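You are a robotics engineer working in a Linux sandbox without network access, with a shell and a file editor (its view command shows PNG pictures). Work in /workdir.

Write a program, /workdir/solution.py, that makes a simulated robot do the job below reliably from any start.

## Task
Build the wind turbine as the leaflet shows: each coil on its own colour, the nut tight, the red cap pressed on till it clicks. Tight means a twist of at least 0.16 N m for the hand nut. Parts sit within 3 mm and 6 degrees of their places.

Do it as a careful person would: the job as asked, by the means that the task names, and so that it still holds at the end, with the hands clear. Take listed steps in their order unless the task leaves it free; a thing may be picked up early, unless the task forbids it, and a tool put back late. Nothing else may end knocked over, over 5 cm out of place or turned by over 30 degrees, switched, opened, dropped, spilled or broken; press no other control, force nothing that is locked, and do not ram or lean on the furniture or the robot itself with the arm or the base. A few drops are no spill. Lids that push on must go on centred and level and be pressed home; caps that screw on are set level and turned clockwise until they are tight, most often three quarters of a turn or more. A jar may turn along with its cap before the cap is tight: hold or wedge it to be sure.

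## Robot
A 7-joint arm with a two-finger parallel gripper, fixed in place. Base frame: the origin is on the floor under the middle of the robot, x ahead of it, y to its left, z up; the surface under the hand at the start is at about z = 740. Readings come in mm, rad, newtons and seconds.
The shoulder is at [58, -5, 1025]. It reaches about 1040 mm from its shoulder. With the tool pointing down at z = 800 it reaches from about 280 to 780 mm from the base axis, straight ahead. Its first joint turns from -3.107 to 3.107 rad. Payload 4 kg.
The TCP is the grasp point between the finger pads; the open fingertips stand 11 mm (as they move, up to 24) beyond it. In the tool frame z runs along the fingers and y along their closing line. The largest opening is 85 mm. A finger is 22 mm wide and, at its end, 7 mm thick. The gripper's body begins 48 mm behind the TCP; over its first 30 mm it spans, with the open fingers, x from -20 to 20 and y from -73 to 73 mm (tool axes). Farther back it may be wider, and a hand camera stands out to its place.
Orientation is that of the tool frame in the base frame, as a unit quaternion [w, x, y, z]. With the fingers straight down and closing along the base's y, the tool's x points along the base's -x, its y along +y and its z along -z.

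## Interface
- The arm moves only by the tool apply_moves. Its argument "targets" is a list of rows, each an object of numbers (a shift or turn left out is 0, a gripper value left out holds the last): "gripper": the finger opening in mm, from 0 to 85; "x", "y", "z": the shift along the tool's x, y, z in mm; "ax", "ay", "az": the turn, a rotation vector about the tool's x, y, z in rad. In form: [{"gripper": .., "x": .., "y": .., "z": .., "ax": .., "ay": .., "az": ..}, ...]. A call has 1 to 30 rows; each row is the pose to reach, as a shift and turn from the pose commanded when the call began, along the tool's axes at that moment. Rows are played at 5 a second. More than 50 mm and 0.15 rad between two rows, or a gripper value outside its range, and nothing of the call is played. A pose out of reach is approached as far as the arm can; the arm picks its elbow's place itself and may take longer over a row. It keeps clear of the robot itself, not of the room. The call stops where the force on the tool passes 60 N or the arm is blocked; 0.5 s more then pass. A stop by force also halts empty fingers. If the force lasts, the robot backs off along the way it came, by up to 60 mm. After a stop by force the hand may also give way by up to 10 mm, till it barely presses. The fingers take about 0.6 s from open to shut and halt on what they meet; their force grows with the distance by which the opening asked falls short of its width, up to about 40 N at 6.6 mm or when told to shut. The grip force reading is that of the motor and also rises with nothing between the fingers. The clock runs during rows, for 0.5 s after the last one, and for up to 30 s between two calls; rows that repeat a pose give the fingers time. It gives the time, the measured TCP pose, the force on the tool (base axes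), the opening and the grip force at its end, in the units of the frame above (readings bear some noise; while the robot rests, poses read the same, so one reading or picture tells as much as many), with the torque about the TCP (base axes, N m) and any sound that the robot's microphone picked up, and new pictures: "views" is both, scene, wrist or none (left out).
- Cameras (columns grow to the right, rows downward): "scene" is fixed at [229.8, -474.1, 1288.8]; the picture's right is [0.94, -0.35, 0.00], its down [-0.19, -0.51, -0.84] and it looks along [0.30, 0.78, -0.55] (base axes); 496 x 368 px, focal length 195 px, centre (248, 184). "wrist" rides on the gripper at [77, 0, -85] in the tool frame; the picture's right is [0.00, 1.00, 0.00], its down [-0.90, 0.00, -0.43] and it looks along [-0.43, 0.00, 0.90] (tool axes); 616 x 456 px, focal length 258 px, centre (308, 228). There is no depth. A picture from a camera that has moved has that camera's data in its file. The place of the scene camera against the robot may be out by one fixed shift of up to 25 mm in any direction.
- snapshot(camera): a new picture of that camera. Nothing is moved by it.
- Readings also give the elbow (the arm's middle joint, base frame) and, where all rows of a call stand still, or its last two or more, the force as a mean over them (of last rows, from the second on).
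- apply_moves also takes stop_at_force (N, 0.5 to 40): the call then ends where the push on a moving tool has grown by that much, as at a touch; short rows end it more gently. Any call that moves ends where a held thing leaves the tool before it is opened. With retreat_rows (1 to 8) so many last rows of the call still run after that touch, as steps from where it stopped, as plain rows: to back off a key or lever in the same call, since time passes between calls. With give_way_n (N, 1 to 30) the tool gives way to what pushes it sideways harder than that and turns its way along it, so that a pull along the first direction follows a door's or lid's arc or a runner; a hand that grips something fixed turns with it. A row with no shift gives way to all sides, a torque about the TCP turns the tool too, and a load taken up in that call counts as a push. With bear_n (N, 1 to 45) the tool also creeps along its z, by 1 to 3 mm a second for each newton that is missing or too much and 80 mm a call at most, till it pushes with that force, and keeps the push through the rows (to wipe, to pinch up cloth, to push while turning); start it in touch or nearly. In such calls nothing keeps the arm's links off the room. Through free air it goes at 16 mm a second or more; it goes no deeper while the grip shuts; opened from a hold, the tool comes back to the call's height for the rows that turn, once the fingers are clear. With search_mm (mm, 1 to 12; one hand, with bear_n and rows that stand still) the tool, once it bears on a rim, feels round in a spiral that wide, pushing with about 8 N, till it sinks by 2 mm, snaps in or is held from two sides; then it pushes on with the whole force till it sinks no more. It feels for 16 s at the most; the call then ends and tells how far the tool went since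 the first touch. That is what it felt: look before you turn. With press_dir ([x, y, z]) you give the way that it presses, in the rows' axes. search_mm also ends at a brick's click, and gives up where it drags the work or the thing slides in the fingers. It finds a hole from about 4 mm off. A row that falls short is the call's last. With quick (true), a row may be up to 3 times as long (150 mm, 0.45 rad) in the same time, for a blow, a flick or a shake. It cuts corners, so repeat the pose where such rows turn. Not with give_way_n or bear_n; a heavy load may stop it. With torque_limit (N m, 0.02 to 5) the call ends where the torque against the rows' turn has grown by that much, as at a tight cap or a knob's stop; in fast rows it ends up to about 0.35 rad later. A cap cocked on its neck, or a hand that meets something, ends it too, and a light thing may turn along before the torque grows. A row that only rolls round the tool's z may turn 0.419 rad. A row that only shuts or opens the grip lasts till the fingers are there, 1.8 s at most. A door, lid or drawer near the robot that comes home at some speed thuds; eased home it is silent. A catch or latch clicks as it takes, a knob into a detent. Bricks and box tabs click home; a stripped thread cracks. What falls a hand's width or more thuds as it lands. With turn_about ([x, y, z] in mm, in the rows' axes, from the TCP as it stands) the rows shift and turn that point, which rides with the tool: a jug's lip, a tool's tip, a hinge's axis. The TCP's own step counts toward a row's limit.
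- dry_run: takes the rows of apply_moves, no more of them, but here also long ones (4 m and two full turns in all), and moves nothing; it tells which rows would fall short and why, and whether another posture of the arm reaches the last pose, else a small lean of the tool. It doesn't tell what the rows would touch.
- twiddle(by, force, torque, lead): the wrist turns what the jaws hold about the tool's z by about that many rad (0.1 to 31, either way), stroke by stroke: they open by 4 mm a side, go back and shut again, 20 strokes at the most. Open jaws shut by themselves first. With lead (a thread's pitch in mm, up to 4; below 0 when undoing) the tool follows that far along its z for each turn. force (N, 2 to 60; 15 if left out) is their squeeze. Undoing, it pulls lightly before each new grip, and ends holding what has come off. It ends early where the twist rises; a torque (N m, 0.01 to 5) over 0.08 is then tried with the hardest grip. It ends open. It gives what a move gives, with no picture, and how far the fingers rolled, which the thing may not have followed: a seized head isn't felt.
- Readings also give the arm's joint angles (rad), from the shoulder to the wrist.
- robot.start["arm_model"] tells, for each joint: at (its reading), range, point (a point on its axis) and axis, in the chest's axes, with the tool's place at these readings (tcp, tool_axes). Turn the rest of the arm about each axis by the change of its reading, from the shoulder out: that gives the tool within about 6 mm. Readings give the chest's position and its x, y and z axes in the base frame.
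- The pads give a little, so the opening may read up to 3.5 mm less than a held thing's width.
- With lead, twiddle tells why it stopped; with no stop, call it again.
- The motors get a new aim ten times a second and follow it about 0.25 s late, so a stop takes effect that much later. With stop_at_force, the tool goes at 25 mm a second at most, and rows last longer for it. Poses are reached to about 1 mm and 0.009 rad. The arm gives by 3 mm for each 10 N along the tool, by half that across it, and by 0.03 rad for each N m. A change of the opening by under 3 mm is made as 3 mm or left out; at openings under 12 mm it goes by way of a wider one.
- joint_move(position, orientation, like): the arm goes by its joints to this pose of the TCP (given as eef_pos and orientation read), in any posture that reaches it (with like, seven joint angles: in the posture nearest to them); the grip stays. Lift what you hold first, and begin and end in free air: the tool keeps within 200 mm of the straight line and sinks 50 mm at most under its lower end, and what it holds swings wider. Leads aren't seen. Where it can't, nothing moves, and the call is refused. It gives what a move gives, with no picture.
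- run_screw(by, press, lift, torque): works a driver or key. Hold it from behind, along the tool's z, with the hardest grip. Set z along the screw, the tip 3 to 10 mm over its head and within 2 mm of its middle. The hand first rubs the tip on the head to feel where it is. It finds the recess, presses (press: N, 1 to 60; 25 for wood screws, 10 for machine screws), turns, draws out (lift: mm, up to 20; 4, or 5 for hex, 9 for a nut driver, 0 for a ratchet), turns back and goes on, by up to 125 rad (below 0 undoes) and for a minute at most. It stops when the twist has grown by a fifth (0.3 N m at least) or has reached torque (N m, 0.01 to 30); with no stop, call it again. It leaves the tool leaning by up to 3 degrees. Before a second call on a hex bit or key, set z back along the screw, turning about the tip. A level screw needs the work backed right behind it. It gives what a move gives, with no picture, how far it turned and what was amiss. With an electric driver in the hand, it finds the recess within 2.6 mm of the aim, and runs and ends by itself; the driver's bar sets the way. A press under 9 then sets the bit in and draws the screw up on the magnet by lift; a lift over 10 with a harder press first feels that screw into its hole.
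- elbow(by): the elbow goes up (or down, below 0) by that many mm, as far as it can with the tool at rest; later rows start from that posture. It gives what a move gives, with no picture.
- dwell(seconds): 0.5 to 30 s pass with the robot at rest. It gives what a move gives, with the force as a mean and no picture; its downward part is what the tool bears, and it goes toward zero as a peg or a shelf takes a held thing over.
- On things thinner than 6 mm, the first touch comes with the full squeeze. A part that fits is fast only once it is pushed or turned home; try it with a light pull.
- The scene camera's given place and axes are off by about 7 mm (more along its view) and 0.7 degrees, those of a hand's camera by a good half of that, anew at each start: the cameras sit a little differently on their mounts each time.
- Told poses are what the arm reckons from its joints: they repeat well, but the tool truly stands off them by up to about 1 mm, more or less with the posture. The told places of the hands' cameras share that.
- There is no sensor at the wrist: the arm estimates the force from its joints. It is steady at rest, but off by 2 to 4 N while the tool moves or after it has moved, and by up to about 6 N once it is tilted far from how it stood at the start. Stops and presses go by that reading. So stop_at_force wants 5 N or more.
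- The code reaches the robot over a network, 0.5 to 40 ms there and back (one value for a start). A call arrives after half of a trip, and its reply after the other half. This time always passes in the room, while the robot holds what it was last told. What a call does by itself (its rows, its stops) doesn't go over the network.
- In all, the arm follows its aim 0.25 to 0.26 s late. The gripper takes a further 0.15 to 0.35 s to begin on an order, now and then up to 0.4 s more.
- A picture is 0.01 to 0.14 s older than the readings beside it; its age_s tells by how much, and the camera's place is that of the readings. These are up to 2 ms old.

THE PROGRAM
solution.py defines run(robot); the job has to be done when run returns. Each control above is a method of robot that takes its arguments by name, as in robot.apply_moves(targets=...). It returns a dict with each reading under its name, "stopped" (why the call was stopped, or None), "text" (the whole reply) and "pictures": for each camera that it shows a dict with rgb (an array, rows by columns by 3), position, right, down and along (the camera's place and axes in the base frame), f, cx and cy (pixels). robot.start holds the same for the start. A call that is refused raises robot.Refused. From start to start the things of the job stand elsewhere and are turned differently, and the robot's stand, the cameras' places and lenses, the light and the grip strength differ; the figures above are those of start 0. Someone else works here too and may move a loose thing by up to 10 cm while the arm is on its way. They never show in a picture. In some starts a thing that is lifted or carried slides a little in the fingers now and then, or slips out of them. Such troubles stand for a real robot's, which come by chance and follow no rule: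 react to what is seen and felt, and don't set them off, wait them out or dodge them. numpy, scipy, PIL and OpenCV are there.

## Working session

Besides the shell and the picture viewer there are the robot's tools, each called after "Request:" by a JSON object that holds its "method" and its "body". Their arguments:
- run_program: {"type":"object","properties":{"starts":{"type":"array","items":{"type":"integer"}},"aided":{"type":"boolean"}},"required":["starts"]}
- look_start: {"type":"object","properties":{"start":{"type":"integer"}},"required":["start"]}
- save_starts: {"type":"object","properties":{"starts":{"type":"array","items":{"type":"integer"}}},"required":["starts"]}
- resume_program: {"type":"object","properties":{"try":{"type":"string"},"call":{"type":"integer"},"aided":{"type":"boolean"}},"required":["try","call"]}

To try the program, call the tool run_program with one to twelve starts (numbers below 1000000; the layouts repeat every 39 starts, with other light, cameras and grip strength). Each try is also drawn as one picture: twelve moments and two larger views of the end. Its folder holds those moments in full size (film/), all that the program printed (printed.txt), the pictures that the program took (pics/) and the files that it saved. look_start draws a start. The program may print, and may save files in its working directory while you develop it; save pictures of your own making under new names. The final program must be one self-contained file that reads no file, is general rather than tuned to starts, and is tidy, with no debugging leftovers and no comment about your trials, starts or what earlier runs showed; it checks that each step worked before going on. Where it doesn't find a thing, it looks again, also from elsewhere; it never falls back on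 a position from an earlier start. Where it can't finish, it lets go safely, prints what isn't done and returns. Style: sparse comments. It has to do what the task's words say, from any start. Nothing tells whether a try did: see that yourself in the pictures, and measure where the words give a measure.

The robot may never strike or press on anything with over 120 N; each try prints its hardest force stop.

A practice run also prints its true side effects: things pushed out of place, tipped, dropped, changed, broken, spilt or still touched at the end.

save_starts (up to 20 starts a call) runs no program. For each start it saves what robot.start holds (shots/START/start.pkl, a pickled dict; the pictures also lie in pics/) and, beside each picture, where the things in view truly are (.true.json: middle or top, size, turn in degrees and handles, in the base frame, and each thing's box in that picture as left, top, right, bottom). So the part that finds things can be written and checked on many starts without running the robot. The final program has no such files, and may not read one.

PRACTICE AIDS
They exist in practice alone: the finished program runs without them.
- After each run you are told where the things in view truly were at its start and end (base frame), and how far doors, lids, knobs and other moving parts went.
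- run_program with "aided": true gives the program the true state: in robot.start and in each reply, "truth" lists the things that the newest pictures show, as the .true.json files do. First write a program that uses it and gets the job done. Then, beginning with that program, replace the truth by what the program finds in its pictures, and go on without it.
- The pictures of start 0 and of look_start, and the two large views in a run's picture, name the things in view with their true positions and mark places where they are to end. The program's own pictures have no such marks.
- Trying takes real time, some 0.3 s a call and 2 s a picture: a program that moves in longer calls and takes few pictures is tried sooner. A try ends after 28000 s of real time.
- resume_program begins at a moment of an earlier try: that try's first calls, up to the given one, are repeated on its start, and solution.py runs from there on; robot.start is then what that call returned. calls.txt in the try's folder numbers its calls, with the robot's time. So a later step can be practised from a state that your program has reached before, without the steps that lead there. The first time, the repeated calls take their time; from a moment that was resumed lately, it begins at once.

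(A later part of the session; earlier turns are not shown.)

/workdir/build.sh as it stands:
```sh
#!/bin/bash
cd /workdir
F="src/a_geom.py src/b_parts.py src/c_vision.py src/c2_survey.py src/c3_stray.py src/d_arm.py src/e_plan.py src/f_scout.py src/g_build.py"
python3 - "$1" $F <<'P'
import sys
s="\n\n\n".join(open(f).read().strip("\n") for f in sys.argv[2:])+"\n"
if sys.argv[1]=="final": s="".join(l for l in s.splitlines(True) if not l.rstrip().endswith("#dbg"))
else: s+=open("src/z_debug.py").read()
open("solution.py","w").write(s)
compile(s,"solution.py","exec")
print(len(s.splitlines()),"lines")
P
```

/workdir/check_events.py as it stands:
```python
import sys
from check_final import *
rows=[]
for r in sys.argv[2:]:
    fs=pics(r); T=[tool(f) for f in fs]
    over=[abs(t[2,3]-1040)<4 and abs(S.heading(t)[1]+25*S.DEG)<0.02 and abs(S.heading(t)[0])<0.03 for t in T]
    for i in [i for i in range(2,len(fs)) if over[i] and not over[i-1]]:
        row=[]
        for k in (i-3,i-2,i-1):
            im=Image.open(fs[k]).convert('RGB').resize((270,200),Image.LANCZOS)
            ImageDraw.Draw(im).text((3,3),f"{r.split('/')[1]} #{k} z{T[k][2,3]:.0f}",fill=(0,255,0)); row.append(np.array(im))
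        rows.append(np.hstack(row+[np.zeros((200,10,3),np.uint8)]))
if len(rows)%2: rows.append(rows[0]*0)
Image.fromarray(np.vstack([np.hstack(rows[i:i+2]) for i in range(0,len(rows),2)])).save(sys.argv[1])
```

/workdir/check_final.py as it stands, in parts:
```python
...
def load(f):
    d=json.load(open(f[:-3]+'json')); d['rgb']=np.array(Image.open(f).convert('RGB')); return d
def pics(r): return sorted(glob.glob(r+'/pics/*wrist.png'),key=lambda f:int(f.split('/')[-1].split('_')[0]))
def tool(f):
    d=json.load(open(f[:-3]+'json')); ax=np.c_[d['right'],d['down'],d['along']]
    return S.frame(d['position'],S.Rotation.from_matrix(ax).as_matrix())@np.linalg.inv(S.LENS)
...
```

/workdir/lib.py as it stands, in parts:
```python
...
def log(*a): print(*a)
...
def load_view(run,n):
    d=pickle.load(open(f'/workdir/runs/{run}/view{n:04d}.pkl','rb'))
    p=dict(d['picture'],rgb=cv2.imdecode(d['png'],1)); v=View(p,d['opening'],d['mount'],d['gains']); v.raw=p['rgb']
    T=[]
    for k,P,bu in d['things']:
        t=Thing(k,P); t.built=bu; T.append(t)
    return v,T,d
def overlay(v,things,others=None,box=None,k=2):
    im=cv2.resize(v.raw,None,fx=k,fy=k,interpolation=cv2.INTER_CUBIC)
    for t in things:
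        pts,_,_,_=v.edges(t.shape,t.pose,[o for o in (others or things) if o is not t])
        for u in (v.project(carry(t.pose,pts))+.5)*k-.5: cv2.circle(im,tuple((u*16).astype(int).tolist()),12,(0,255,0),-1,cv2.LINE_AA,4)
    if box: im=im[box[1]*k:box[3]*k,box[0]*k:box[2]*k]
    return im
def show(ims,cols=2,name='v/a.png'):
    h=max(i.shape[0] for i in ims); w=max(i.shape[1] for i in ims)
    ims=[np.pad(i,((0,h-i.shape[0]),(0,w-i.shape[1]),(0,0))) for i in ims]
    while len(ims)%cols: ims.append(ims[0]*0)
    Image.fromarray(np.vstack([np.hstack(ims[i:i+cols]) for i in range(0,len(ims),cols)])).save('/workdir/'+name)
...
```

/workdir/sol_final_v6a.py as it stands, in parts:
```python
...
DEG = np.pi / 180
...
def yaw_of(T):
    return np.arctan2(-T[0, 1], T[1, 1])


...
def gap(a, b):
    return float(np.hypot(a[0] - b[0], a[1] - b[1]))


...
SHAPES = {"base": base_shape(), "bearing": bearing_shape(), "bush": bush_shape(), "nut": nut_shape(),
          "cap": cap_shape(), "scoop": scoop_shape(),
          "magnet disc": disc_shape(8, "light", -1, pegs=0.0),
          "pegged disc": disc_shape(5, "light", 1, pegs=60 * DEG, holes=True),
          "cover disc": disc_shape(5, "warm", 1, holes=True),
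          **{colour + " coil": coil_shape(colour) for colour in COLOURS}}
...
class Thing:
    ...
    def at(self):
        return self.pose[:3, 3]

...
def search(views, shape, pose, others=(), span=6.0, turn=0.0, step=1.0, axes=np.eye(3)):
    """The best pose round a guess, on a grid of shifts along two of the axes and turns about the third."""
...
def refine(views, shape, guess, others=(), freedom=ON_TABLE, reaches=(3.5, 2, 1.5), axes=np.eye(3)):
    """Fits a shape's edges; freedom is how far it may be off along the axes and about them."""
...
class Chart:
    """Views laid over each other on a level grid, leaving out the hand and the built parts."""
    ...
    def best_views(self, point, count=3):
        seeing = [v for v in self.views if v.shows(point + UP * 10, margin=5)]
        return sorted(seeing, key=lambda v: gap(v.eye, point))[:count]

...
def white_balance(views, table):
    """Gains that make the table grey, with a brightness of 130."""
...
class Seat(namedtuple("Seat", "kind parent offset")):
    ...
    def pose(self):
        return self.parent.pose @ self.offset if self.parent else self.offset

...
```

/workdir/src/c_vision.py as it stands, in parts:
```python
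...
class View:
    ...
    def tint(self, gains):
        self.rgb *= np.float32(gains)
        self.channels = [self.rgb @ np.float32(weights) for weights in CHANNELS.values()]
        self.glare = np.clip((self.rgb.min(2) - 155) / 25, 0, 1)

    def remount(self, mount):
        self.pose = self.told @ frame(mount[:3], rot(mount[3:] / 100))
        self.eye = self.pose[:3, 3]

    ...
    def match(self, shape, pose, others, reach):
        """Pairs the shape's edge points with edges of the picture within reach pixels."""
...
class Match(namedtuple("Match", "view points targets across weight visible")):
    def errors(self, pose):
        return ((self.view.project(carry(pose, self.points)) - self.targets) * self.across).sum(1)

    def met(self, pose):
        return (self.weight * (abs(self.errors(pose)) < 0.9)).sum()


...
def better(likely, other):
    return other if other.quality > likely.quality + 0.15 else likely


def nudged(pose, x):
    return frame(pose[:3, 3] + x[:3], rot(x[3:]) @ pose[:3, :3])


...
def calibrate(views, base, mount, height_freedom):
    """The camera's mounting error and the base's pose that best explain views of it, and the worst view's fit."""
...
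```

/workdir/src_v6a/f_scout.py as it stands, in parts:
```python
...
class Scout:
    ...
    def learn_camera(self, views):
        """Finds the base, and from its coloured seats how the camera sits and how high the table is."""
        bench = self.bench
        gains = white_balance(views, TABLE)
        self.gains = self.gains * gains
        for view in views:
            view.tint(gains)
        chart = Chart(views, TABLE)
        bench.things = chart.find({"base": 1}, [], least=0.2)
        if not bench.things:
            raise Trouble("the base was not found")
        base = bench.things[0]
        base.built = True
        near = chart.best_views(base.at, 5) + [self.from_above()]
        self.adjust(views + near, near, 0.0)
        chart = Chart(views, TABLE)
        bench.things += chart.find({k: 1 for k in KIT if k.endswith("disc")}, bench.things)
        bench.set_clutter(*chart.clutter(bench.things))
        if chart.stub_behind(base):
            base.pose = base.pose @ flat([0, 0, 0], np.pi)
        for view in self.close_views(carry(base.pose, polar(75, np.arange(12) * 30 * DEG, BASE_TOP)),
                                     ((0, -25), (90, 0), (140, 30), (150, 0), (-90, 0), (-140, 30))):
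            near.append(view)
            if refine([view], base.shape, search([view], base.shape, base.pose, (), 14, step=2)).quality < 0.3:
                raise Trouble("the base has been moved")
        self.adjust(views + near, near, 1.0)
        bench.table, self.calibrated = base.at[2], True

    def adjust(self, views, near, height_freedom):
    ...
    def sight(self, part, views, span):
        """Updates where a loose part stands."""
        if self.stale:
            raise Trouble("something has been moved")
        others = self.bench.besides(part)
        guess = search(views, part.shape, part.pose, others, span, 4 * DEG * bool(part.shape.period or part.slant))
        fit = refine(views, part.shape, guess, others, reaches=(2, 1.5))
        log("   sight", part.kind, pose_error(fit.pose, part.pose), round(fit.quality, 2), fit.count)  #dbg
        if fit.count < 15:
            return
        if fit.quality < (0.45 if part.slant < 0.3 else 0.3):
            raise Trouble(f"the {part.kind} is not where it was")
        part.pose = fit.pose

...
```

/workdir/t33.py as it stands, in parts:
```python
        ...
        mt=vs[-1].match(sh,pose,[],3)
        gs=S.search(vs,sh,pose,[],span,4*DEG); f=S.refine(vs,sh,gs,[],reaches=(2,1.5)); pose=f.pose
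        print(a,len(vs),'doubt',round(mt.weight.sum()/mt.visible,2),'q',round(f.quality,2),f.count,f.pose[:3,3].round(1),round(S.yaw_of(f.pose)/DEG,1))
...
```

```bash
cd /workdir; grep -n "dbg" src/f_scout.py src/g_build.py | cut -c1-200; sed -n 1,104p src/z_debug.py; sed -n 1,14p runs/034_start94/log.txt | cut -c1-220
```

```text
src/f_scout.py:31:        log("travel", len(poses), "rows to", to_state(goal) / [1, DEG, 1, DEG, DEG])  #dbg
src/f_scout.py:50:        keep(self, view, picture)  #dbg
src/f_scout.py:61:                log("DOUBT", thing.kind, thing.at, match.visible, match.weight.sum())  #dbg
src/f_scout.py:143:        log("calibrated", mount, base.at, yaw_of(base.pose) / DEG, quality, len(near))  #dbg
src/f_scout.py:166:        log("SURVEY missing", {k: n for k, n in bench.missing(bench.things).items() if n})  #dbg
src/f_scout.py:167:        for t in bench.loose():  #dbg
src/f_scout.py:168:            log("   found", t.kind, t.at, round(yaw_of(t.pose) / DEG, 1), round(getattr(t, "merit", 0), 2))  #dbg
src/f_scout.py:196:                log("SUSPECT", kind, guess.middle, round(tilt_of(guess.pose) / DEG))  #dbg
src/f_scout.py:207:        log("   track", plate.kind, pose_error(fit.pose, plate.pose), round(fit.quality, 2), fit.count)  #dbg
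src/f_scout.py:226:        log("   sight", part.kind, pose_error(fit.pose, part.pose), round(fit.quality, 2), fit.count)  #dbg
src/f_scout.py:236:        log("   placed", seat.kind, pose_error(fit.pose, seat.pose), round(fit.quality, 2), fit.count)  #dbg
src/g_build.py:38:        log("   grip", arm.opening, arm.reply["grip_force"], arm.force)  #dbg
src/g_build.py:46:        log("   taken", pose_error(inv(view.tool) @ fit.pose, self.in_hand), round(fit.quality, 2), fit.count)  #dbg
src/g_build.py:69:        log("   hold", pose_error(inv(view.tool) @ fit.pose, self.in_hand), round(fit.quality, 2), fit.count, self.arm.opening, "SLID" * int(moved > 1 and fit.quality > 0.5))  #dbg
src/g_build.py:93:            checkpoint(self, "over the seat of " + seat.kind)  #dbg
src/g_build.py:95:            goal = shifted(goal, INJECT(seat, turn, feel))  #dbg
src/g_build.py:101:            log("   down", round(self.standoff(seat), 2), arm.force, pose_error(arm.pose, goal))  #dbg
src/g_build.py:141:            log("   left", left)  #dbg
src/g_build.py:147:        checkpoint(self, "run down")  #dbg
src/g_build.py:150:            log(arm.reply["text"].split("chest axes")[1][55:].replace("\n", " | "), arm.reply["wrist_torque"])  #dbg
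src/g_build.py:176:        log("PULL", shift)  #dbg
src/g_build.py:185:            log("   pulled", arm.opening, arm.force, arm.reply["wrist_torque"])  #dbg
src/g_build.py:231:        if resumed(self):  #dbg
src/g_build.py:232:            bench, self.unfold = self.bench, lambda: None  #dbg
src/g_build.py:242:                checkpoint(self, "before " + seats[0].kind)  #dbg
src/g_build.py:243:                if seats[0].kind == STOP_AT: return  #dbg
src/g_build.py:246:                log("TROUBLE", trouble, "" if isinstance(trouble, Trouble) else "Error " + __import__("traceback").format_exc())  #dbg


# ---- development tail
import glob, os, pickle, time
from PIL import Image
np.set_printoptions(suppress=True, precision=2, linewidth=220)
_T0 = time.time()
_CALLS = [0, 0.0]
STOP_AT = None
FITS, HUES = [], []
INJECT = lambda seat, turn, feel: np.zeros(3)


def log(*a):
    with open("log.txt", "a") as f:
        print(f"[{_CALLS[0]} {_CALLS[1]:.0f}s {time.time() - _T0:.0f}r]", *a, file=f)


def pose_error(a, b):
    return np.r_[a[:3, 3] - b[:3, 3], rotvec(a[:3, :3] @ b[:3, :3].T) / DEG].round(2).tolist()


class Spy:
    def __init__(self, robot):
        self._r, self.start, self.last = robot, robot.start, robot.start

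    def __getattr__(self, name):
        f = getattr(self._r, name)
        if not callable(f) or isinstance(f, type):
            return f

        def call(**k):
            _CALLS[0] += 1
            r = self.last = f(**k)
            _CALLS[1] = r.get("clock", _CALLS[1])
            with open("replies.txt", "a") as o:
                print(_CALLS[0], name, {a: (len(b) if a == "targets" else b) for a, b in k.items()}, r["text"].replace("\n", " | "), file=o)
            return r
        return call


def dump(b):
    T = b.bench.things
    return dict(things=[(t.kind, t.pose.copy(), t.built) for t in T], table=b.bench.table, clutter=None if b.bench.clutter is None else b.bench.clutter.data.astype(np.float32),
                bare=None if b.bench.bare is None else np.packbits(b.bench.bare), mount=b.mount, gains=b.gains, aim=b.arm.aim, bias=b.arm.bias, calls=_CALLS[0],
                held=None if b.held is None else (T.index(b.held), b.in_hand, tuple(b.grasp)))


def restore(b, d):
    b.bench = Bench(d["table"])
    for k, p, built in d["things"]:
        t = Thing(k, p); t.built = built; b.bench.things.append(t)
    b.bench.clutter = cKDTree(d["clutter"]); b.bench.bare = np.unpackbits(d["bare"]).reshape(CELLS) > 0
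    b.bench.ever_bare = b.bench.bare.copy(); b.target = None
    b.mount, b.gains, b.calibrated, b.stale = d["mount"], d["gains"], True, False
    b.arm.aim, b.arm.bias = d["aim"], d["bias"]
    if d["held"]:
        b.held, b.in_hand, b.grasp = b.bench.things[d["held"][0]], d["held"][1], Grasp(*d["held"][2])


def _key(r):
    return "/workdir/states/%.1f_%.0f_%.0f_%.0f.pkl" % (r["clock"], *r["eef_pos"])


def checkpoint(b, what):
    log("CHECKPOINT", what)
    pickle.dump(dump(b), open(_key(b.arm.robot.last), "wb"))
    if not os.path.exists("first.pkl"):
        pickle.dump(dump(b), open("first.pkl", "wb"))


def keep(b, view, picture):
    d = dict(picture={k: v for k, v in picture.items() if k != "rgb"}, opening=view.opening, mount=b.mount, gains=b.gains,
             things=[(t.kind, t.pose.copy(), t.built) for t in b.bench.things], truth=b.arm.reply.get("truth"),
             held=None if b.held is None else (b.bench.things.index(b.held), b.in_hand),
             png=cv2.imencode(".png", picture["rgb"])[1])
    pickle.dump(d, open("view%04d.pkl" % _CALLS[0], "wb"))


def resumed(b):
    r = b.arm.robot.start
    if r["clock"] < 1:
        return False
    files = glob.glob("/workdir/states/*.pkl")
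    f = min(files, key=lambda f: np.abs(np.array(list(map(float, os.path.basename(f)[:-4].split("_")))) - [r["clock"], *r["eef_pos"]]).sum())
    d = pickle.load(open(f, "rb"))
    restore(b, d); _CALLS[0] = d["calls"]
    log("resumed from", f, r["clock"], r["eef_pos"])
    return True


_run = run


def run(robot):
    try:
        _run(Spy(robot))
    except BaseException:
        import traceback
        log(traceback.format_exc())
        raise
    finally:
        import resource
        log("rss MB", resource.getrusage(resource.RUSAGE_SELF).ru_maxrss // 1024, "cpu", round(time.process_time()))
[3 9s 5r] travel 4 rows to [ 428.53  -44.43 1040.     44.43  -25.  ]
[5 11s 8r]    pic [0.36, 0.63, 0.32, -0.17, -0.12, -0.12] q [-1.1  0.1 -0.   1.8 -0.4  1.   1.3] F [-0.4 -1.7 -0.6]
[5 11s 8r] travel 9 rows to [ 310.06   -9.28 1040.      9.28  -25.  ]
[7 15s 11r]    pic [-0.15, 0.29, -0.01, -0.15, -0.12, -0.09] q [-0.3 -0.3 -0.   2.2 -0.2  0.8  0.4] F [-1.2 -0.5 -1.2]
[7 15s 12r] travel 8 rows to [ 365.56   33.17 1040.    -33.17  -25.  ]
[9 18s 14r]    pic [-0.73, 0.44, -0.45, -0.14, -0.11, -0.08] q [-0.4 -0.1 -1.1  2.   0.3  0.9 -0.9] F [-0.1 -0.9 -0.8]
[9 18s 14r] travel 8 rows to [ 544.18   55.78 1040.    -55.78  -25.  ]
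[11 22s 17r]    pic [-1.93, -0.18, -0.37, -0.13, -0.12, -0.09] q [ 0.7  0.6 -0.9  1.4  0.9  1.4 -1.7] F [-0.5 -0.7  0. ]
[12 25s 19r] travel 7 rows to [ 692.23   40.55 1040.    -40.55  -25.  ]
[14 28s 21r]    pic [0.14, 0.2, -0.05, 0.03, 0.0, -0.03] q [ 0.8  0.7 -0.   0.9  0.3  1.2 -0.9] F [ 1.  -1.  -0.6]
[14 28s 21r] travel 8 rows to [ 562.74   20.82 1040.    -20.82  -25.  ]
[16 30s 24r]    pic [0.5, 0.54, 0.37, 0.01, -0.01, -0.03] q [ 0.4  0.4 -0.   1.5  0.3  0.9 -0.6] F [-0.2 -0.9 -1. ]
[16 30s 24r] travel 8 rows to [ 528.37   -5.43 1040.      5.43  -25.  ]
[18 34s 27r]    pic [0.23, 0.38, 0.23, -0.0, 0.0, -0.03] q [-0.2  0.3 -0.   1.7 -0.1  0.8  0.2] F [ 0.3 -0.2 -1.4]
```

```bash
cd /workdir; cat > t34.py <<'E'
import glob,re,collections,numpy as np
runs=[r for p in ('023','024','027','033','034') for r in sorted(glob.glob(f'runs/{p}_*'))]
Q=collections.defaultdict(list); low=[]; tabs=[]
for r in runs:
    L=open(r+'/log.txt').read().splitlines()
    cal=[l for l in L if 'calibrated' in l]
    z=float(re.findall(r'\[([^\]]*)\]',cal[-1])[2].split()[2]); mz=float(re.findall(r'\[([^\]]*)\]',cal[-1])[1].split()[2]); tabs.append((round(z,1),round(mz,1)))
    for l in L:
        m=re.search(r'(sight|track|placed|taken|hold) ([a-z ]*?) ?\[([^\]]*)\] ([0-9.]+) (\d+)',l)
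        if m and int(m[5])>=15:
            k=m[2] if 'coil' not in m[2] else 'coil'
            Q[m[1],k].append(float(m[4]))
            if m[1]=='sight' and float(m[4])<0.62: low.append((r[5:],l[:6],m[2],m[4],m[5],z))
for k in sorted(Q): print(k,len(Q[k]),np.percentile(Q[k],[0,2,10,50]).round(2))
print(sorted(tabs))
for x in low: print(*x)
E
python3 t34.py; cat lib.py | head -60
```

```text
('hold', '') 1734 [0.11 0.36 0.54 0.79]
('placed', 'bearing') 78 [0.86 0.88 0.91 0.98]
('placed', 'bush') 42 [0.47 0.49 0.51 0.7 ]
('placed', 'cap') 55 [0.49 0.54 0.6  0.75]
('placed', 'coil') 253 [0.19 0.23 0.76 0.89]
('placed', 'cover disc') 39 [0.7  0.72 0.75 0.8 ]
('placed', 'magnet disc') 41 [0.86 0.88 0.9  0.93]
('placed', 'nut') 52 [0.56 0.57 0.77 0.83]
('placed', 'pegged disc') 42 [0.62 0.65 0.87 0.96]
('placed', 'scoop') 265 [0.   0.   0.73 0.86]
('sight', 'bearing') 163 [0.62 0.73 0.85 0.96]
('sight', 'bush') 86 [0.76 0.78 0.81 0.86]
('sight', 'cap') 115 [0.93 0.97 1.   1.  ]
('sight', 'coil') 509 [0.65 0.85 0.92 0.98]
('sight', 'cover disc') 89 [0.67 0.83 0.91 0.97]
('sight', 'magnet disc') 84 [0.77 0.82 0.9  0.95]
('sight', 'nut') 104 [0.74 0.77 0.84 0.92]
('sight', 'pegged disc') 91 [0.75 0.81 0.9  0.97]
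('sight', 'scoop') 510 [0.53 0.71 0.77 0.86]
('taken', '') 864 [0.1  0.54 0.67 0.83]
('track', 'base') 424 [0.54 0.87 0.97 1.  ]
('track', 'cover disc') 193 [0.74 0.9  0.96 1.  ]
('track', 'magnet disc') 219 [0.76 0.79 0.83 0.94]
('track', 'pegged disc') 199 [0.61 0.75 0.82 0.96]
[(738.6, -3.5), (738.8, 0.4), (739.3, 4.1), (739.5, -5.1), (739.5, 3.7), (739.6, -3.7), (739.6, -3.3), (739.6, -2.1), (739.6, 5.0), (739.7, -3.1), (739.7, -1.6), (739.7, -0.1), (739.7, 2.2), (739.7, 3.4), (739.7, 5.6), (739.7, 5.8), (739.8, -1.8), (739.8, 0.7), (739.8, 2.8), (739.8, 2.9), (739.9, -2.2), (739.9, -1.0), (739.9, 5.6), (739.9, 8.6), (740.0, -2.6), (740.1, -3.4), (740.1, -1.4), (740.1, -0.7), (740.1, 0.0), (740.1, 1.1), (740.1, 1.3), (740.1, 3.0), (740.1, 3.1), (740.1, 3.4), (740.2, -5.4), (740.2, -2.8), (740.2, -2.2), (740.3, -0.6), (740.6, -3.8), (740.8, -7.9)]
023_start5 [398 8 scoop 0.61 132 740.16
027_start47 [277 5 scoop 0.56 115 739.75
027_start47 [279 5 scoop 0.53 216 739.75
import pickle,sys,time,os,glob
exec(''.join(open(f'/workdir/src/{n}.py').read()+'\n' for n in ('a_geom','b_parts','c_vision','c2_survey','c3_stray','d_arm','e_plan','f_scout','g_build','z_debug')))
def log(*a): print(*a)
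class Dummy: pass
def load_state(f):
    b=Builder.__new__(Builder); b.arm=Dummy(); b.held=None; restore(b,pickle.load(open(f,'rb'))); return b
def load_view(run,n):
    d=pickle.load(open(f'/workdir/runs/{run}/view{n:04d}.pkl','rb'))
    p=dict(d['picture'],rgb=cv2.imdecode(d['png'],1)); v=View(p,d['opening'],d['mount'],d['gains']); v.raw=p['rgb']
    T=[]
    for k,P,bu in d['things']:
        t=Thing(k,P); t.built=bu; T.append(t)
    return v,T,d
def overlay(v,things,others=None,box=None,k=2):
    im=cv2.resize(v.raw,None,fx=k,fy=k,interpolation=cv2.INTER_CUBIC)
    for t in things:
        pts,_,_,_=v.edges(t.shape,t.pose,[o for o in (others or things) if o is not t])
        for u in (v.project(carry(t.pose,pts))+.5)*k-.5: cv2.circle(im,tuple((u*16).astype(int).tolist()),12,(0,255,0),-1,cv2.LINE_AA,4)
    if box: im=im[box[1]*k:box[3]*k,box[0]*k:box[2]*k]
    return im
def show(ims,cols=2,name='v/a.png'):
    h=max(i.shape[0] for i in ims); w=max(i.shape[1] for i in ims)
    ims=[np.pad(i,((0,h-i.shape[0]),(0,w-i.shape[1]),(0,0))) for i in ims]
    while len(ims)%cols: ims.append(ims[0]*0)
    Image.fromarray(np.vstack([np.hstack(ims[i:i+cols]) for i in range(0,len(ims),cols)])).save('/workdir/'+name)
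def state_at(run,call):
    import re
    line=[l for l in open(f'/workdir/runs/{run}/replies.txt') if l.startswith(f'{call} ')][0]
    c=float(re.search(r'clock: ([\d.]+)',line)[1]); p=eval(re.search(r'eef_pos: (\[.*?\])',line)[1])
    return load_state('/workdir/states/%.1f_%.0f_%.0f_%.0f.pkl'%(c,*p))
```

```bash
cd /workdir; grep -l "TROUBLE the base has been moved" runs/0{23,24,27,33,34}*/log.txt; for r in 034_start87 034_start92; do grep -E "calibrated|TROUBLE" runs/$r/log.txt | head -6 | cut -c1-200; done; cat > t35.py <<'E'
from lib import *
ims=[]
for run,n in (('034_start87',28),('034_start92',26)):
    fs=sorted(glob.glob(f'runs/{run}/view*.pkl')); ns=[int(f[-8:-4]) for f in fs]
    for k in [x for x in ns if x<=n][-2:]:
        v,T,d=load_view(run,k); b=T[0]
        tr=[t for t in d['truth'] if 'base' in str(t.get('name'))] if d['truth'] else None
        g=search([v],b.shape,b.pose,(),14,step=2); f=refine([v],b.shape,g)
        print(run,k,b.at.round(1),round(yaw_of(b.pose)/DEG,1),'fit',f.pose[:3,3].round(1),round(f.quality,2),f.count,tr and {a:tr[0][a] for a in tr[0] if a!='box'})
        ims.append(overlay(v,[b],k=1))
show(ims)
E
OMP_NUM_THREADS=1 python3 t35.py
```

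```text
runs/024_start27/log.txt
runs/034_start87/log.txt
runs/034_start92/log.txt
[22 45s 40r] calibrated [-5.02 -1.79  2.33 -0.73  0.02  0.26] [647.39   3.19 740.  ] 0.1783971761636901 0.9995586 6
[28 68s 74r] TROUBLE the base has been moved 
[51 116s 115r] calibrated [-4.12  5.12  2.46 -0.93 -0.31  0.23] [639.69   3.78 740.  ] 0.1703225106686157 0.9879518 6
[66 161s 164r] calibrated [-1.56  5.76  3.35 -0.67 -0.23  0.24] [640.04   0.84 739.73] 0.12846324876218235 0.8742515 12
[125 282s 318r] TROUBLE the blue coil is not between the fingers 
[22 40s 37r] calibrated [-12.15   1.82  -0.49   0.3    0.07   0.29] [634.62 113.12 740.  ] -0.04452093103509322 1.0 6
[26 57s 67r] TROUBLE the base has been moved 
[49 109s 118r] calibrated [-2.83  0.7  -0.57  0.36  0.05  0.34] [636.2  103.95 740.  ] -0.10674921098346185 1.0 6
[64 154s 172r] calibrated [ 0.98 -2.29 -0.66  0.34  0.09  0.36] [639.11  99.92 740.12] -0.08709436152039762 0.9823529 12
034_start87 26 [647.4   3.2 740. ] 0.2 fit [638.7   8.  740. ] 0.65 173 {'name': 'turbine base', 'centre': [647.0, 0.0, 864.0], 'size': [170.0, 184.0, 247.0], 'yaw': -90.0, 'tilt': 0, 'foot_top_z': [740.0, 987.0]}
034_start87 28 [647.4   3.2 740. ] 0.2 fit [632.    5.5 740. ] 0.25 167 {'name': 'turbine base', 'centre': [647.0, 0.0, 864.0], 'size': [170.0, 184.0, 247.0], 'yaw': -90.0, 'tilt': 0, 'foot_top_z': [740.0, 987.0]}
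034_start92 24 [634.6 113.1 740. ] -0.0 fit [632.3 111.9 740. ] 1.0 174 {'name': 'turbine base', 'centre': [647.0, 100.0, 864.0], 'size': [170.0, 184.0, 247.0], 'yaw': -90.0, 'tilt': 0, 'foot_top_z': [740.0, 987.0]}
034_start92 26 [634.6 113.1 740. ] -0.0 fit [625.3  95.9 740. ] 0.24 172 {'name': 'turbine base', 'centre': [647.0, 100.0, 864.0], 'size': [170.0, 184.0, 247.0], 'yaw': -90.0, 'tilt': 0, 'foot_top_z': [740.0, 987.0]}
```

View /workdir/v/a.png

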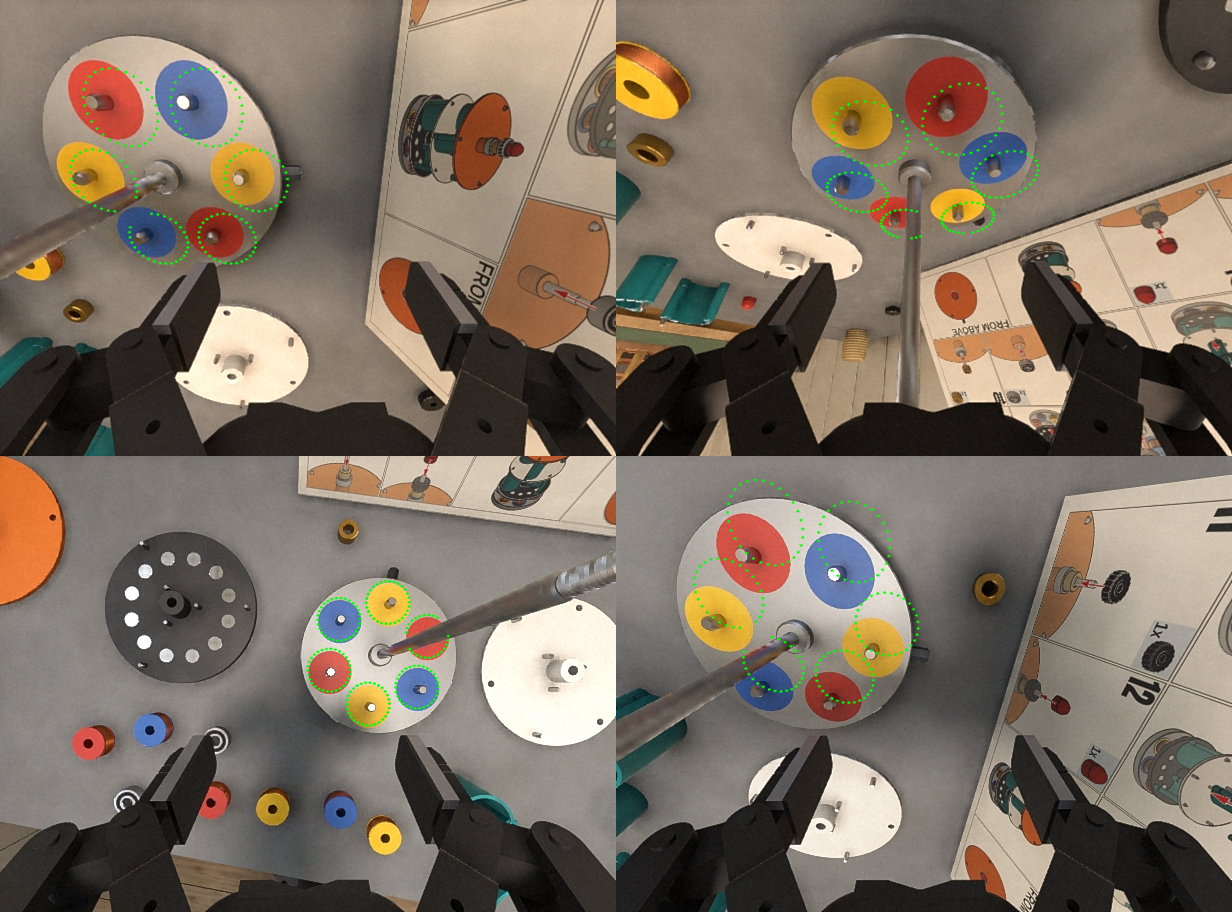

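```bash
cd /workdir; grep -n "def calibrate" -A24 src/c_vision.py | head -30; cat > t36.py <<'E'
from lib import *
import re
def cal(views, base, mount, hf, w):
    shape, x = SHAPES["base"], np.r_[mount, np.zeros(4)]
    def apply(x):
        for view in views: view.remount(x[:6])
        return nudged(base, np.r_[x[6:8], x[8] * hf, 0, 0, x[9] / 100])
    for reach in (3.5, 2.5, 1.5):
        pose = apply(x)
        starts = [search([v], shape, pose, (), 14, step=2) if reach > 3 else pose for v in views]
        matches = [v.match(shape, start, (), reach) for v, start in zip(views, starts)]
        def residuals(x):
            moved = apply(x)
            return np.concatenate([m.errors(moved) * m.weight for m in matches] + [x[:9] * w])
        x = least_squares(residuals, x, loss="soft_l1", f_scale=0.4).x
    pose = apply(x)
    return x[:6], pose, min((m.met(pose) / m.visible for m in matches if m.visible > 60), default=0)
runs=[r[5:] for p in ('023','024','027','033','034') for r in sorted(glob.glob(f'runs/{p}_*'))][int(sys.argv[1])::2]
for run in runs:
    L=[l for l in open(f'runs/{run}/log.txt') if 'calibrated' in l]
    n1=int(L[0][1:].split()[0]); 
    ns=[int(f[-8:-4]) for f in sorted(glob.glob(f'runs/{run}/view*.pkl'))]
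    num=lambda s: np.array(s.split(),float)
    fin=re.findall(r'\[([^\]]*)\]',L[-1]); mf,bf=num(fin[1]),num(fin[2])
    V=[load_view(run,k) for k in ns if k<=n1]; views=[v for v,_,_ in V]
    g=white_balance(views[:-1],740)
    for v in views[:-1]: v.tint(g)
    base=V[-1][1][0]; near=Chart(views[:-1],740).best_views(base.at,5)+views[-1:]
    out=[]
    for w in (0.1,np.r_[1,1,.1,.1,.1,.1,.1,.1,.1],np.r_[3,3,.1,.1,.1,.1,.1,.1,.1]):
        m,p,q=cal(near,base.pose,np.zeros(6),0.0,w)
        out.append(f"{np.linalg.norm((m-mf)[:2]):5.1f} {gap(p[:3,3],bf):5.1f} q{q:.2f}")
    print(run.ljust(13),mf[:3],' | '.join(out),flush=True)
E
(OMP_NUM_THREADS=1 python3 t36.py 0 > v/t36a.txt & OMP_NUM_THREADS=1 python3 t36.py 1 > v/t36b.txt; wait); cat v/t36a.txt v/t36b.txt
```

```text
215:def calibrate(views, base, mount, height_freedom):
216-    """The camera's mounting error and the base's pose that best explain views of it, and the worst view's fit."""
217-    shape, x = SHAPES["base"], np.r_[mount, np.zeros(4)]
218-
219-    def apply(x):
220-        for view in views:
221-            view.remount(x[:6])
222-        return nudged(base, np.r_[x[6:8], x[8] * height_freedom, 0, 0, x[9] / 100])
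223-
224-    for reach in (3.5, 2.5, 1.5):
225-        pose = apply(x)
226-        starts = [search([v], shape, pose, (), 14, step=2) if reach > 3 else pose for v in views]
227-        matches = [v.match(shape, start, (), reach) for v, start in zip(views, starts)]
228-
229-        def residuals(x):
230-            moved = apply(x)
231-            return np.concatenate([m.errors(moved) * m.weight for m in matches] + [x[:9] * 0.1])
232-
233-        x = least_squares(residuals, x, loss="soft_l1", f_scale=0.4).x
234-    pose = apply(x)
235-    return x[:6], pose, min((m.met(pose) / m.visible for m in matches if m.visible > 60), default=0)
236-
237-
023_start11   [ 0.87 -2.34 -3.83]   3.0   3.8 q0.98 |   2.5   3.1 q0.98 |   2.5   3.1 q0.98
023_start18   [-0.31 -2.91 -3.46]   6.2   5.6 q1.00 |   3.0   2.4 q1.00 |   2.9   2.3 q1.00
023_start43   [ 0.35 -2.65  4.97]   4.6   4.5 q1.00 |   2.7   2.7 q1.00 |   2.7   2.6 q1.00
023_start7    [-2.92 -0.67  3.72]   3.1   2.6 q0.98 |   3.0   2.9 q0.98 |   3.0   2.9 q0.98
024_start20   [ 1.86  2.82 -0.11]   4.6   3.1 q0.98 |   3.4   1.6 q0.98 |   3.4   1.6 q0.99
024_start22   [-0.93  1.23 -3.68]   2.6   2.9 q1.00 |   1.5   0.8 q1.00 |   1.5   0.9 q1.00
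024_start24   [ 2.2   0.79 -0.62]   2.6  71.6 q0.07 |   2.3  69.4 q0.08 |   2.3  69.3 q0.07
024_start26   [ 3.97 -3.52 -1.02]   5.7   6.2 q0.99 |   5.3   5.8 q1.00 |   5.3   5.7 q1.00
027_start39   [ 0.85 -0.94  3.07]   2.1   2.2 q1.00 |   1.3   0.9 q1.00 |   1.3   0.9 q1.00
027_start41   [-2.86  3.4   8.64]   4.2   3.8 q1.00 |   4.4   4.0 q1.00 |   4.4   4.0 q1.00
027_start45   [-3.76  1.8  -1.39]   4.2   4.4 q0.97 |   4.2   4.1 q0.97 |   4.2   4.1 q0.97
027_start49   [ 0.92 -2.41  5.59]   2.2   2.4 q0.98 |   2.5   2.4 q0.98 |   2.6   2.4 q0.98
033_start129  [-3.25 -1.31 -1.61]   4.4   4.4 q0.99 |   3.5   3.5 q0.99 |   3.5   3.5 q0.99
033_start140  [-0.79 -2.02  2.99]   5.2   5.2 q0.98 |   2.2   2.3 q0.98 |   2.2   2.3 q0.98
033_start163  [ 1.71 -2.65  1.29]   1.7   1.3 q0.99 |   3.1   2.7 q0.99 |   3.1   2.7 q0.99
033_start49   [ 0.9  -2.7   5.75]   2.1   2.1 q0.98 |   2.8   2.6 q0.98 |   2.8   2.6 q0.98
034_start79   [ 2.58  1.16 -2.17]   0.6   1.3 q1.00 |   2.8   2.9 q1.00 |   2.8   3.0 q1.00
034_start83   [ 3.36 -4.37 -2.63]   4.7   5.4 q0.99 |   5.5   6.2 q0.99 |   5.5   6.2 q0.99
034_start92   [ 0.98 -2.29 -0.66]  13.8  13.9 q1.00 |   2.6   2.6 q1.00 |   2.5   2.5 q1.00
034_start94   [-4.36  2.72 -3.14]   3.9   4.4 q0.98 |   5.1   5.7 q0.96 |   5.1   5.7 q0.96
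023_start12   [-4.51 -1.87 -3.26]   4.9   4.6 q0.98 |   4.9   4.5 q0.98 |   4.9   4.5 q0.98
023_start19   [ 1.57 -0.21  3.37]   1.8   2.3 q1.00 |   1.6   2.0 q1.00 |   1.6   2.0 q1.00
023_start5    [-2.87 -1.73 -2.79]   7.2   7.5 q0.98 |   3.4   4.0 q0.98 |   3.4   4.0 q0.98
023_start9    [ 2.26 -0.37  1.14]   5.6   6.0 q0.99 |   2.3   2.7 q0.99 |   2.3   2.6 q0.99
024_start21   [-3.95 -1.45 -7.86]   2.9   3.5 q0.99 |   4.2   4.8 q0.99 |   4.2   4.8 q0.99
024_start23   [ 0.05 -0.25 -5.41]   1.5   1.7 q0.97 |   0.2   0.2 q0.97 |   0.3   0.3 q0.97
024_start25   [ 1.33 -1.85 -2.16]   1.7   2.4 q0.98 |   2.3   3.1 q0.98 |   2.3   3.1 q0.98
024_start27   [-1.49  2.44  0.44]   3.4  74.5 q0.99 |   2.9  75.1 q0.99 |   2.9  75.2 q0.99
027_start40   [-0.32 -1.53  2.22]   3.6   3.6 q1.00 |   1.6   1.6 q1.00 |   1.6   1.6 q1.00
027_start42   [2.19 2.95 0.69]  56.7  23.6 q0.02 |   3.6  10.3 q0.03 |   3.7  10.6 q0.03
027_start47   [5.67 2.1  2.89]   3.8   4.1 q1.00 |   6.0   6.3 q1.00 |   6.0   6.4 q1.00
027_start61   [-1.7   0.73  5.6 ]   6.4   4.2 q1.00 |   1.8   2.4 q0.99 |   1.8   2.5 q1.00
033_start136  [-2.61  0.58  2.84]   4.2   4.5 q1.00 |   2.7   2.4 q1.00 |   2.7   2.4 q1.00
033_start157  [1.95 1.49 4.09]   3.1   3.9 q1.00 |   2.5   3.2 q1.00 |   2.5   3.2 q1.00
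033_start172  [ 2.31 -5.81 -1.75]   7.8   7.6 q0.99 |   6.3   6.0 q0.99 |   6.3   6.0 q0.99
033_start91   [ 2.3  -0.57 -3.4 ]   3.7   3.2 q0.99 |   2.4   2.1 q0.99 |   2.4   2.1 q0.99
034_start82   [-1.04  1.72  0.03]   2.2   2.5 q0.99 |   2.0   1.9 q0.99 |   2.0   1.9 q0.99
034_start87   [-1.56  5.76  3.35]   8.3   7.7 q1.00 |   6.0   6.2 q1.00 |   6.0   6.1 q1.00
034_start93   [-4.23 -1.84 -2.07]   2.5   3.1 q0.99 |   4.5   4.0 q0.99 |   4.6   4.1 q0.99
034_start95   [ 0.14 -1.16 -5.13]   6.7   6.8 q0.99 |   1.2   1.3 q0.99 |   1.2   1.3 q0.99
```

```bash
cd /workdir; python3 - <<'E'
import re
p='src/c_vision.py'; s=open(p).read()
s=s.replace('''def calibrate(views, base, mount, height_freedom):
    """The camera's mounting error and the base's pose that best explain views of it, and the worst view's fit."""
    shape, x = SHAPES["base"], np.r_[mount, np.zeros(4)]
''','''def calibrate(views, base, mount, all_round):
    """The camera's mounting error and the base's pose that best explain views of it, and the worst view's fit."""
    shape, x = SHAPES["base"], np.r_[mount, np.zeros(4)]
    # It takes views from all round to tell the table's height and the camera's sideways shift.
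    prior = np.r_[[0.1 if all_round else 1.0] * 2, [0.1] * 7]
''')
s=s.replace("x[8] * height_freedom","x[8] * all_round").replace("[x[:9] * 0.1])","[x[:9] * prior])")
s=s.replace("search([v], shape, pose, (), 14, step=2)","search([v], shape, pose, (), 20, step=2)")
open(p,'w').write(s)
p='src/f_scout.py'; s=open(p).read()
s=s.replace("self.adjust(views + near, near, 0.0)","self.adjust(views + near, near, all_round=False)").replace("self.adjust(views + near, near, 1.0)","self.adjust(views + near, near, all_round=True)")
s=s.replace("height_freedom","all_round").replace("base.pose, (), 14, step=2)","base.pose, (), 20, step=2)")
old='''        fit = refine(views, part.shape, guess, others, reaches=(2, 1.5))
'''
assert s.count(old)==1
s=s.replace(old,'''        # From near by, even the arm's small error in height can spoil a fit.
        fit = better(*(refine(views, part.shape, guess, others, (30, 30, z, 0, 0, 1), (2, 1.5)) for z in (0, 1)))
''')
open(p,'w').write(s)
E
diff -r src src_v6a; cat > t37.py <<'E'
from lib import *
import check_final as C
ims=[]
for run in ('024_start24','024_start27','027_start42'):
    print(run,[l.strip()[:110] for l in open(f'runs/{run}/log.txt') if 'calibrated' in l or 'TROUBLE' in l][:4])
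ns=[int(f[-8:-4]) for f in sorted(glob.glob('runs/034_start87/view*.pkl'))]
for k in [x for x in ns if x<=125][-2:]+[x for x in ns if x>125][:1]:
    v,T,d=load_view('034_start87',k)
    print(k,v.tool[:3,3].round(),[t['centre'] for t in d['truth'] if t['name']=='blue coil'],[t.at.round().tolist() for t in T if t.kind=='blue coil'])
fs=C.pics('runs/035_start28')
show([C.load(fs[k])['rgb'] for k in (28,29)])
for k in (28,29): print(C.tool(fs[k])[:3,3].round(1))
E
OMP_NUM_THREADS=1 python3 t37.py; grep -E "^\[1(19|2[0-6]) " runs/034_start87/log.txt | cut -c1-170
```

```text
diff -r src/c_vision.py src_v6a/c_vision.py
215c215
< def calibrate(views, base, mount, all_round):
---
> def calibrate(views, base, mount, height_freedom):
218,219d217
<     # It takes views from all round to tell the table's height and the camera's sideways shift.
<     prior = np.r_[[0.1 if all_round else 1.0] * 2, [0.1] * 7]
224c222
<         return nudged(base, np.r_[x[6:8], x[8] * all_round, 0, 0, x[9] / 100])
---
>         return nudged(base, np.r_[x[6:8], x[8] * height_freedom, 0, 0, x[9] / 100])
228c226
<         starts = [search([v], shape, pose, (), 20, step=2) if reach > 3 else pose for v in views]
---
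>         starts = [search([v], shape, pose, (), 14, step=2) if reach > 3 else pose for v in views]
233c231
<             return np.concatenate([m.errors(moved) * m.weight for m in matches] + [x[:9] * prior])
---
>             return np.concatenate([m.errors(moved) * m.weight for m in matches] + [x[:9] * 0.1])
diff -r src/f_scout.py src_v6a/f_scout.py
126c126
<         self.adjust(views + near, near, all_round=False)
---
>         self.adjust(views + near, near, 0.0)
135c135
<             if refine([view], base.shape, search([view], base.shape, base.pose, (), 20, step=2)).quality < 0.3:
---
>             if refine([view], base.shape, search([view], base.shape, base.pose, (), 14, step=2)).quality < 0.3:
137c137
<         self.adjust(views + near, near, all_round=True)
---
>         self.adjust(views + near, near, 1.0)
140c140
<     def adjust(self, views, near, all_round):
---
>     def adjust(self, views, near, height_freedom):
142c142
<         mount, base.pose, quality = calibrate(near, base.pose, self.mount, all_round)
---
>         mount, base.pose, quality = calibrate(near, base.pose, self.mount, height_freedom)
225,226c225
<         # From near by, even the arm's small error in height can spoil a fit.
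<         fit = better(*(refine(views, part.shape, guess, others, (30, 30, z, 0, 0, 1), (2, 1.5)) for z in (0, 1)))
---
>         fit = refine(views, part.shape, guess, others, reaches=(2, 1.5))
024_start24 ['[23 46s 29r] calibrated [ 2.84  3.26 -0.67  0.88 -0.77  0.55] [687.33  99.25 740.  ] -0.13540911577289635 0.04', '[23 46s 29r] TROUBLE the pictures of the base do not agree', '[44 87s 60r] calibrated [ 1.29  8.74  0.35  0.98 -0.7   0.52] [746.74  76.75 740.  ] -1.958325803410402 0.9942', '[58 126s 104r] calibrated [ 2.2   0.79 -0.62  0.87 -0.62  0.49] [754.36  75.61 740.33] -1.9483006169539065 0.9']
024_start27 ['[22 41s 31r] calibrated [ 0.8   0.09 -0.73  0.19 -0.    0.28] [680.97 -24.28 740.  ] -0.537210107485284 0.9883', '[24 52s 63r] TROUBLE the base has been moved', '[46 94s 92r] calibrated [-0.03 -0.45 -0.73  0.16  0.14  0.29] [645.6  -89.64 740.  ] 1.3097159749699174 0.9885', '[62 142s 145r] calibrated [-1.49  2.44  0.44  0.06  0.07  0.27] [642.19 -87.8  738.84] 1.3277134106910542 0.98']
027_start42 ['[22 41s 31r] calibrated [-2.04  3.87  0.41  0.34  0.68 -0.46] [683.47 122.26 740.  ] -0.8421062329971619 0.012', '[22 41s 31r] TROUBLE the pictures of the base do not agree', '[27 50s 37r] TROUBLE the arm fell short on its way', '[58 99s 73r] calibrated [-1.1   2.53  0.47 -0.09  0.55 -0.6 ] [683.23 121.89 740.  ] -0.9589276095768239 0.999']
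119 [433. -11. 849.] [[430.0, -11.0, 748.0], [668.0, 49.0, 766.0]] [[430.0, -10.0, 740.0], [668.0, 49.0, 758.0]]
121 [434. -10. 797.] [[430.0, -11.0, 748.0], [668.0, 49.0, 766.0]] [[431.0, -10.0, 740.0], [668.0, 49.0, 758.0]]
129 [ 375. -330. 1040.] [[401.0, -3.0, 748.0], [668.0, 49.0, 766.0]] [[431.0, -10.0, 740.0], [668.0, 49.0, 758.0]]
[455.8  -5.4 849.1]
[456.2  -5.  797.3]
[119 273s 310r]    pic [-0.07, -0.51, -0.44, 0.0, -0.09, -0.02] q [ 0.   0.6  0.2  1.7 -0.1  1.1  0. ] F [-1.   0.9  0.2]
[119 273s 310r]    sight blue coil [0.63, 0.38, 0.0, 0.0, 0.0, 0.0] 1.0 55
[121 275s 313r]    pic [0.2, -0.13, -0.11, -0.01, -0.09, -0.03] q [ 0.   0.7  0.1  1.8 -0.1  1.   0. ] F [0.6 1.1 0.7]
[121 275s 313r]    sight blue coil [0.19, -0.25, 0.0, 0.0, 0.0, 0.0] 0.97 110
[123 279s 316r]    grip 28.4 0.0 [0.4 1.2 0.6]
[125 282s 318r] TROUBLE the blue coil is not between the fingers 
```

View /workdir/v/a.png

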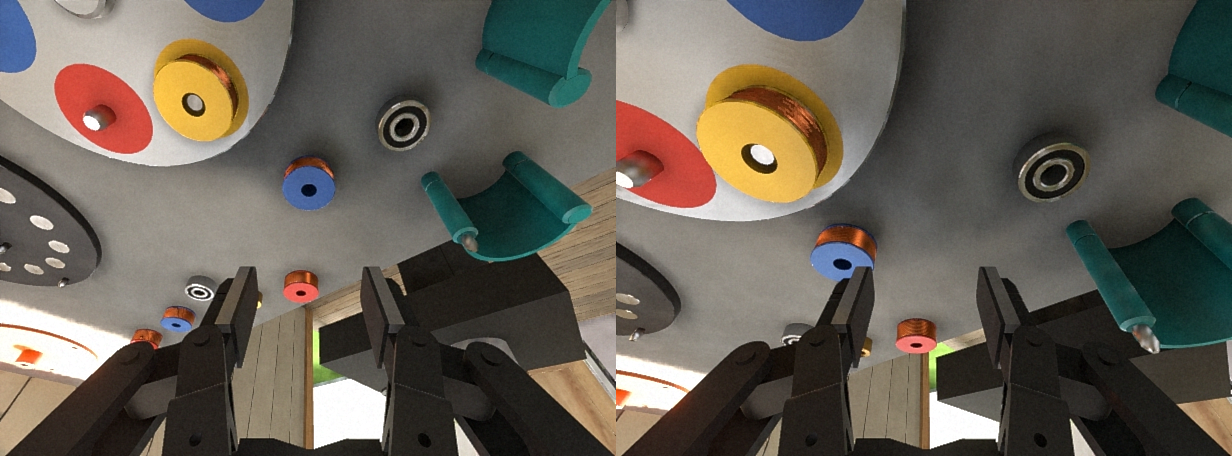

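```bash
cd /workdir; cat > t38.py <<'E'
from lib import *
import re
runs=[r[5:] for p in ('024','027','033','034') for r in sorted(glob.glob(f'runs/{p}_*'))][int(sys.argv[1])::2]
n=0; dz=[]
for run in runs:
    prev=None
    for l in open(f'runs/{run}/log.txt'):
        m=re.search(r'^\[(\d+) .*sight ([a-z ]*) \[',l)
        if not m: continue
        k=int(m[1]); v,T,d=load_view(run,k)
        part=min((t for t in T if t.kind==m[2] and not t.built),key=lambda t:gap(t.at,v.tool[:3,3]))
        two=prev is not None and prev[0]==k-2
        views=[prev[1],v] if two else [v]; prev=(k,v)
        others=[t for t in T if t is not part]
        guess=search(views,part.shape,part.pose,others,1 if two else 6,4*DEG*bool(part.shape.period or part.slant))
        a,b=(refine(views,part.shape,guess,others,(30,30,z,0,0,1),(2,1.5)) for z in (0,1))
        n+=1
        if better(a,b) is b: print(run,k,m[2],len(views),round(a.quality,2),round(b.quality,2),(b.pose-a.pose)[:3,3].round(1),'table',round(part.at[2],1),'slant',round(part.slant,2),flush=True)
print(n,'sightings')
E
(OMP_NUM_THREADS=1 timeout 560 python3 t38.py 0 > v/t38a.txt & OMP_NUM_THREADS=1 timeout 560 python3 t38.py 1 > v/t38b.txt; wait); cat v/t38a.txt v/t38b.txt
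sed -i "s/f=S.refine(vs,sh,gs,\[\],reaches=(2,1.5))/f=S.better(*(S.refine(vs,sh,gs,[],(30,30,z,0,0,1),(2,1.5)) for z in (0,1)))/" t33.py; OMP_NUM_THREADS=1 python3 t33.py | grep doubt
```

```text
024_start20 294 magnet disc 2 0.77 0.94 [ 0.1 -0.7  0.8] table 739.7 slant 0.0
024_start22 323 pegged disc 2 0.84 0.99 [-0.2  0.3  0.6] table 739.6 slant 0.0
693 sightings
027_start42 334 cover disc 2 0.67 0.9 [ 0.4  0.3 -0.8] table 739.8 slant 0.0
034_start87 241 magnet disc 2 0.81 0.96 [ 0.1 -0.4 -0.7] table 739.7 slant 0.0
698 sightings
109 1 doubt 0.98 q 1.0 126 [500.8 699.1 739.7] 48.0
109 2 doubt 1.0 q 0.97 269 [500.6 699.1 739.7] 48.1
134 1 doubt 0.9 q 1.0 128 [500.9 698.8 739.9] 48.0
134 2 doubt 0.99 q 0.97 270 [500.7 698.8 739.9] 48.1
151 1 doubt 0.94 q 0.88 126 [501.4 699.  738.7] 48.1
151 2 doubt 0.93 q 0.99 271 [500.7 698.8 739.7] 48.1
176 1 doubt 0.95 q 0.91 129 [501.3 699.1 738.7] 48.0
176 2 doubt 0.95 q 0.97 273 [500.7 698.9 739.6] 48.1
```

```bash
cd /workdir; cp -r src src_v7a; ./build.sh
```

```text
2069 lines
```

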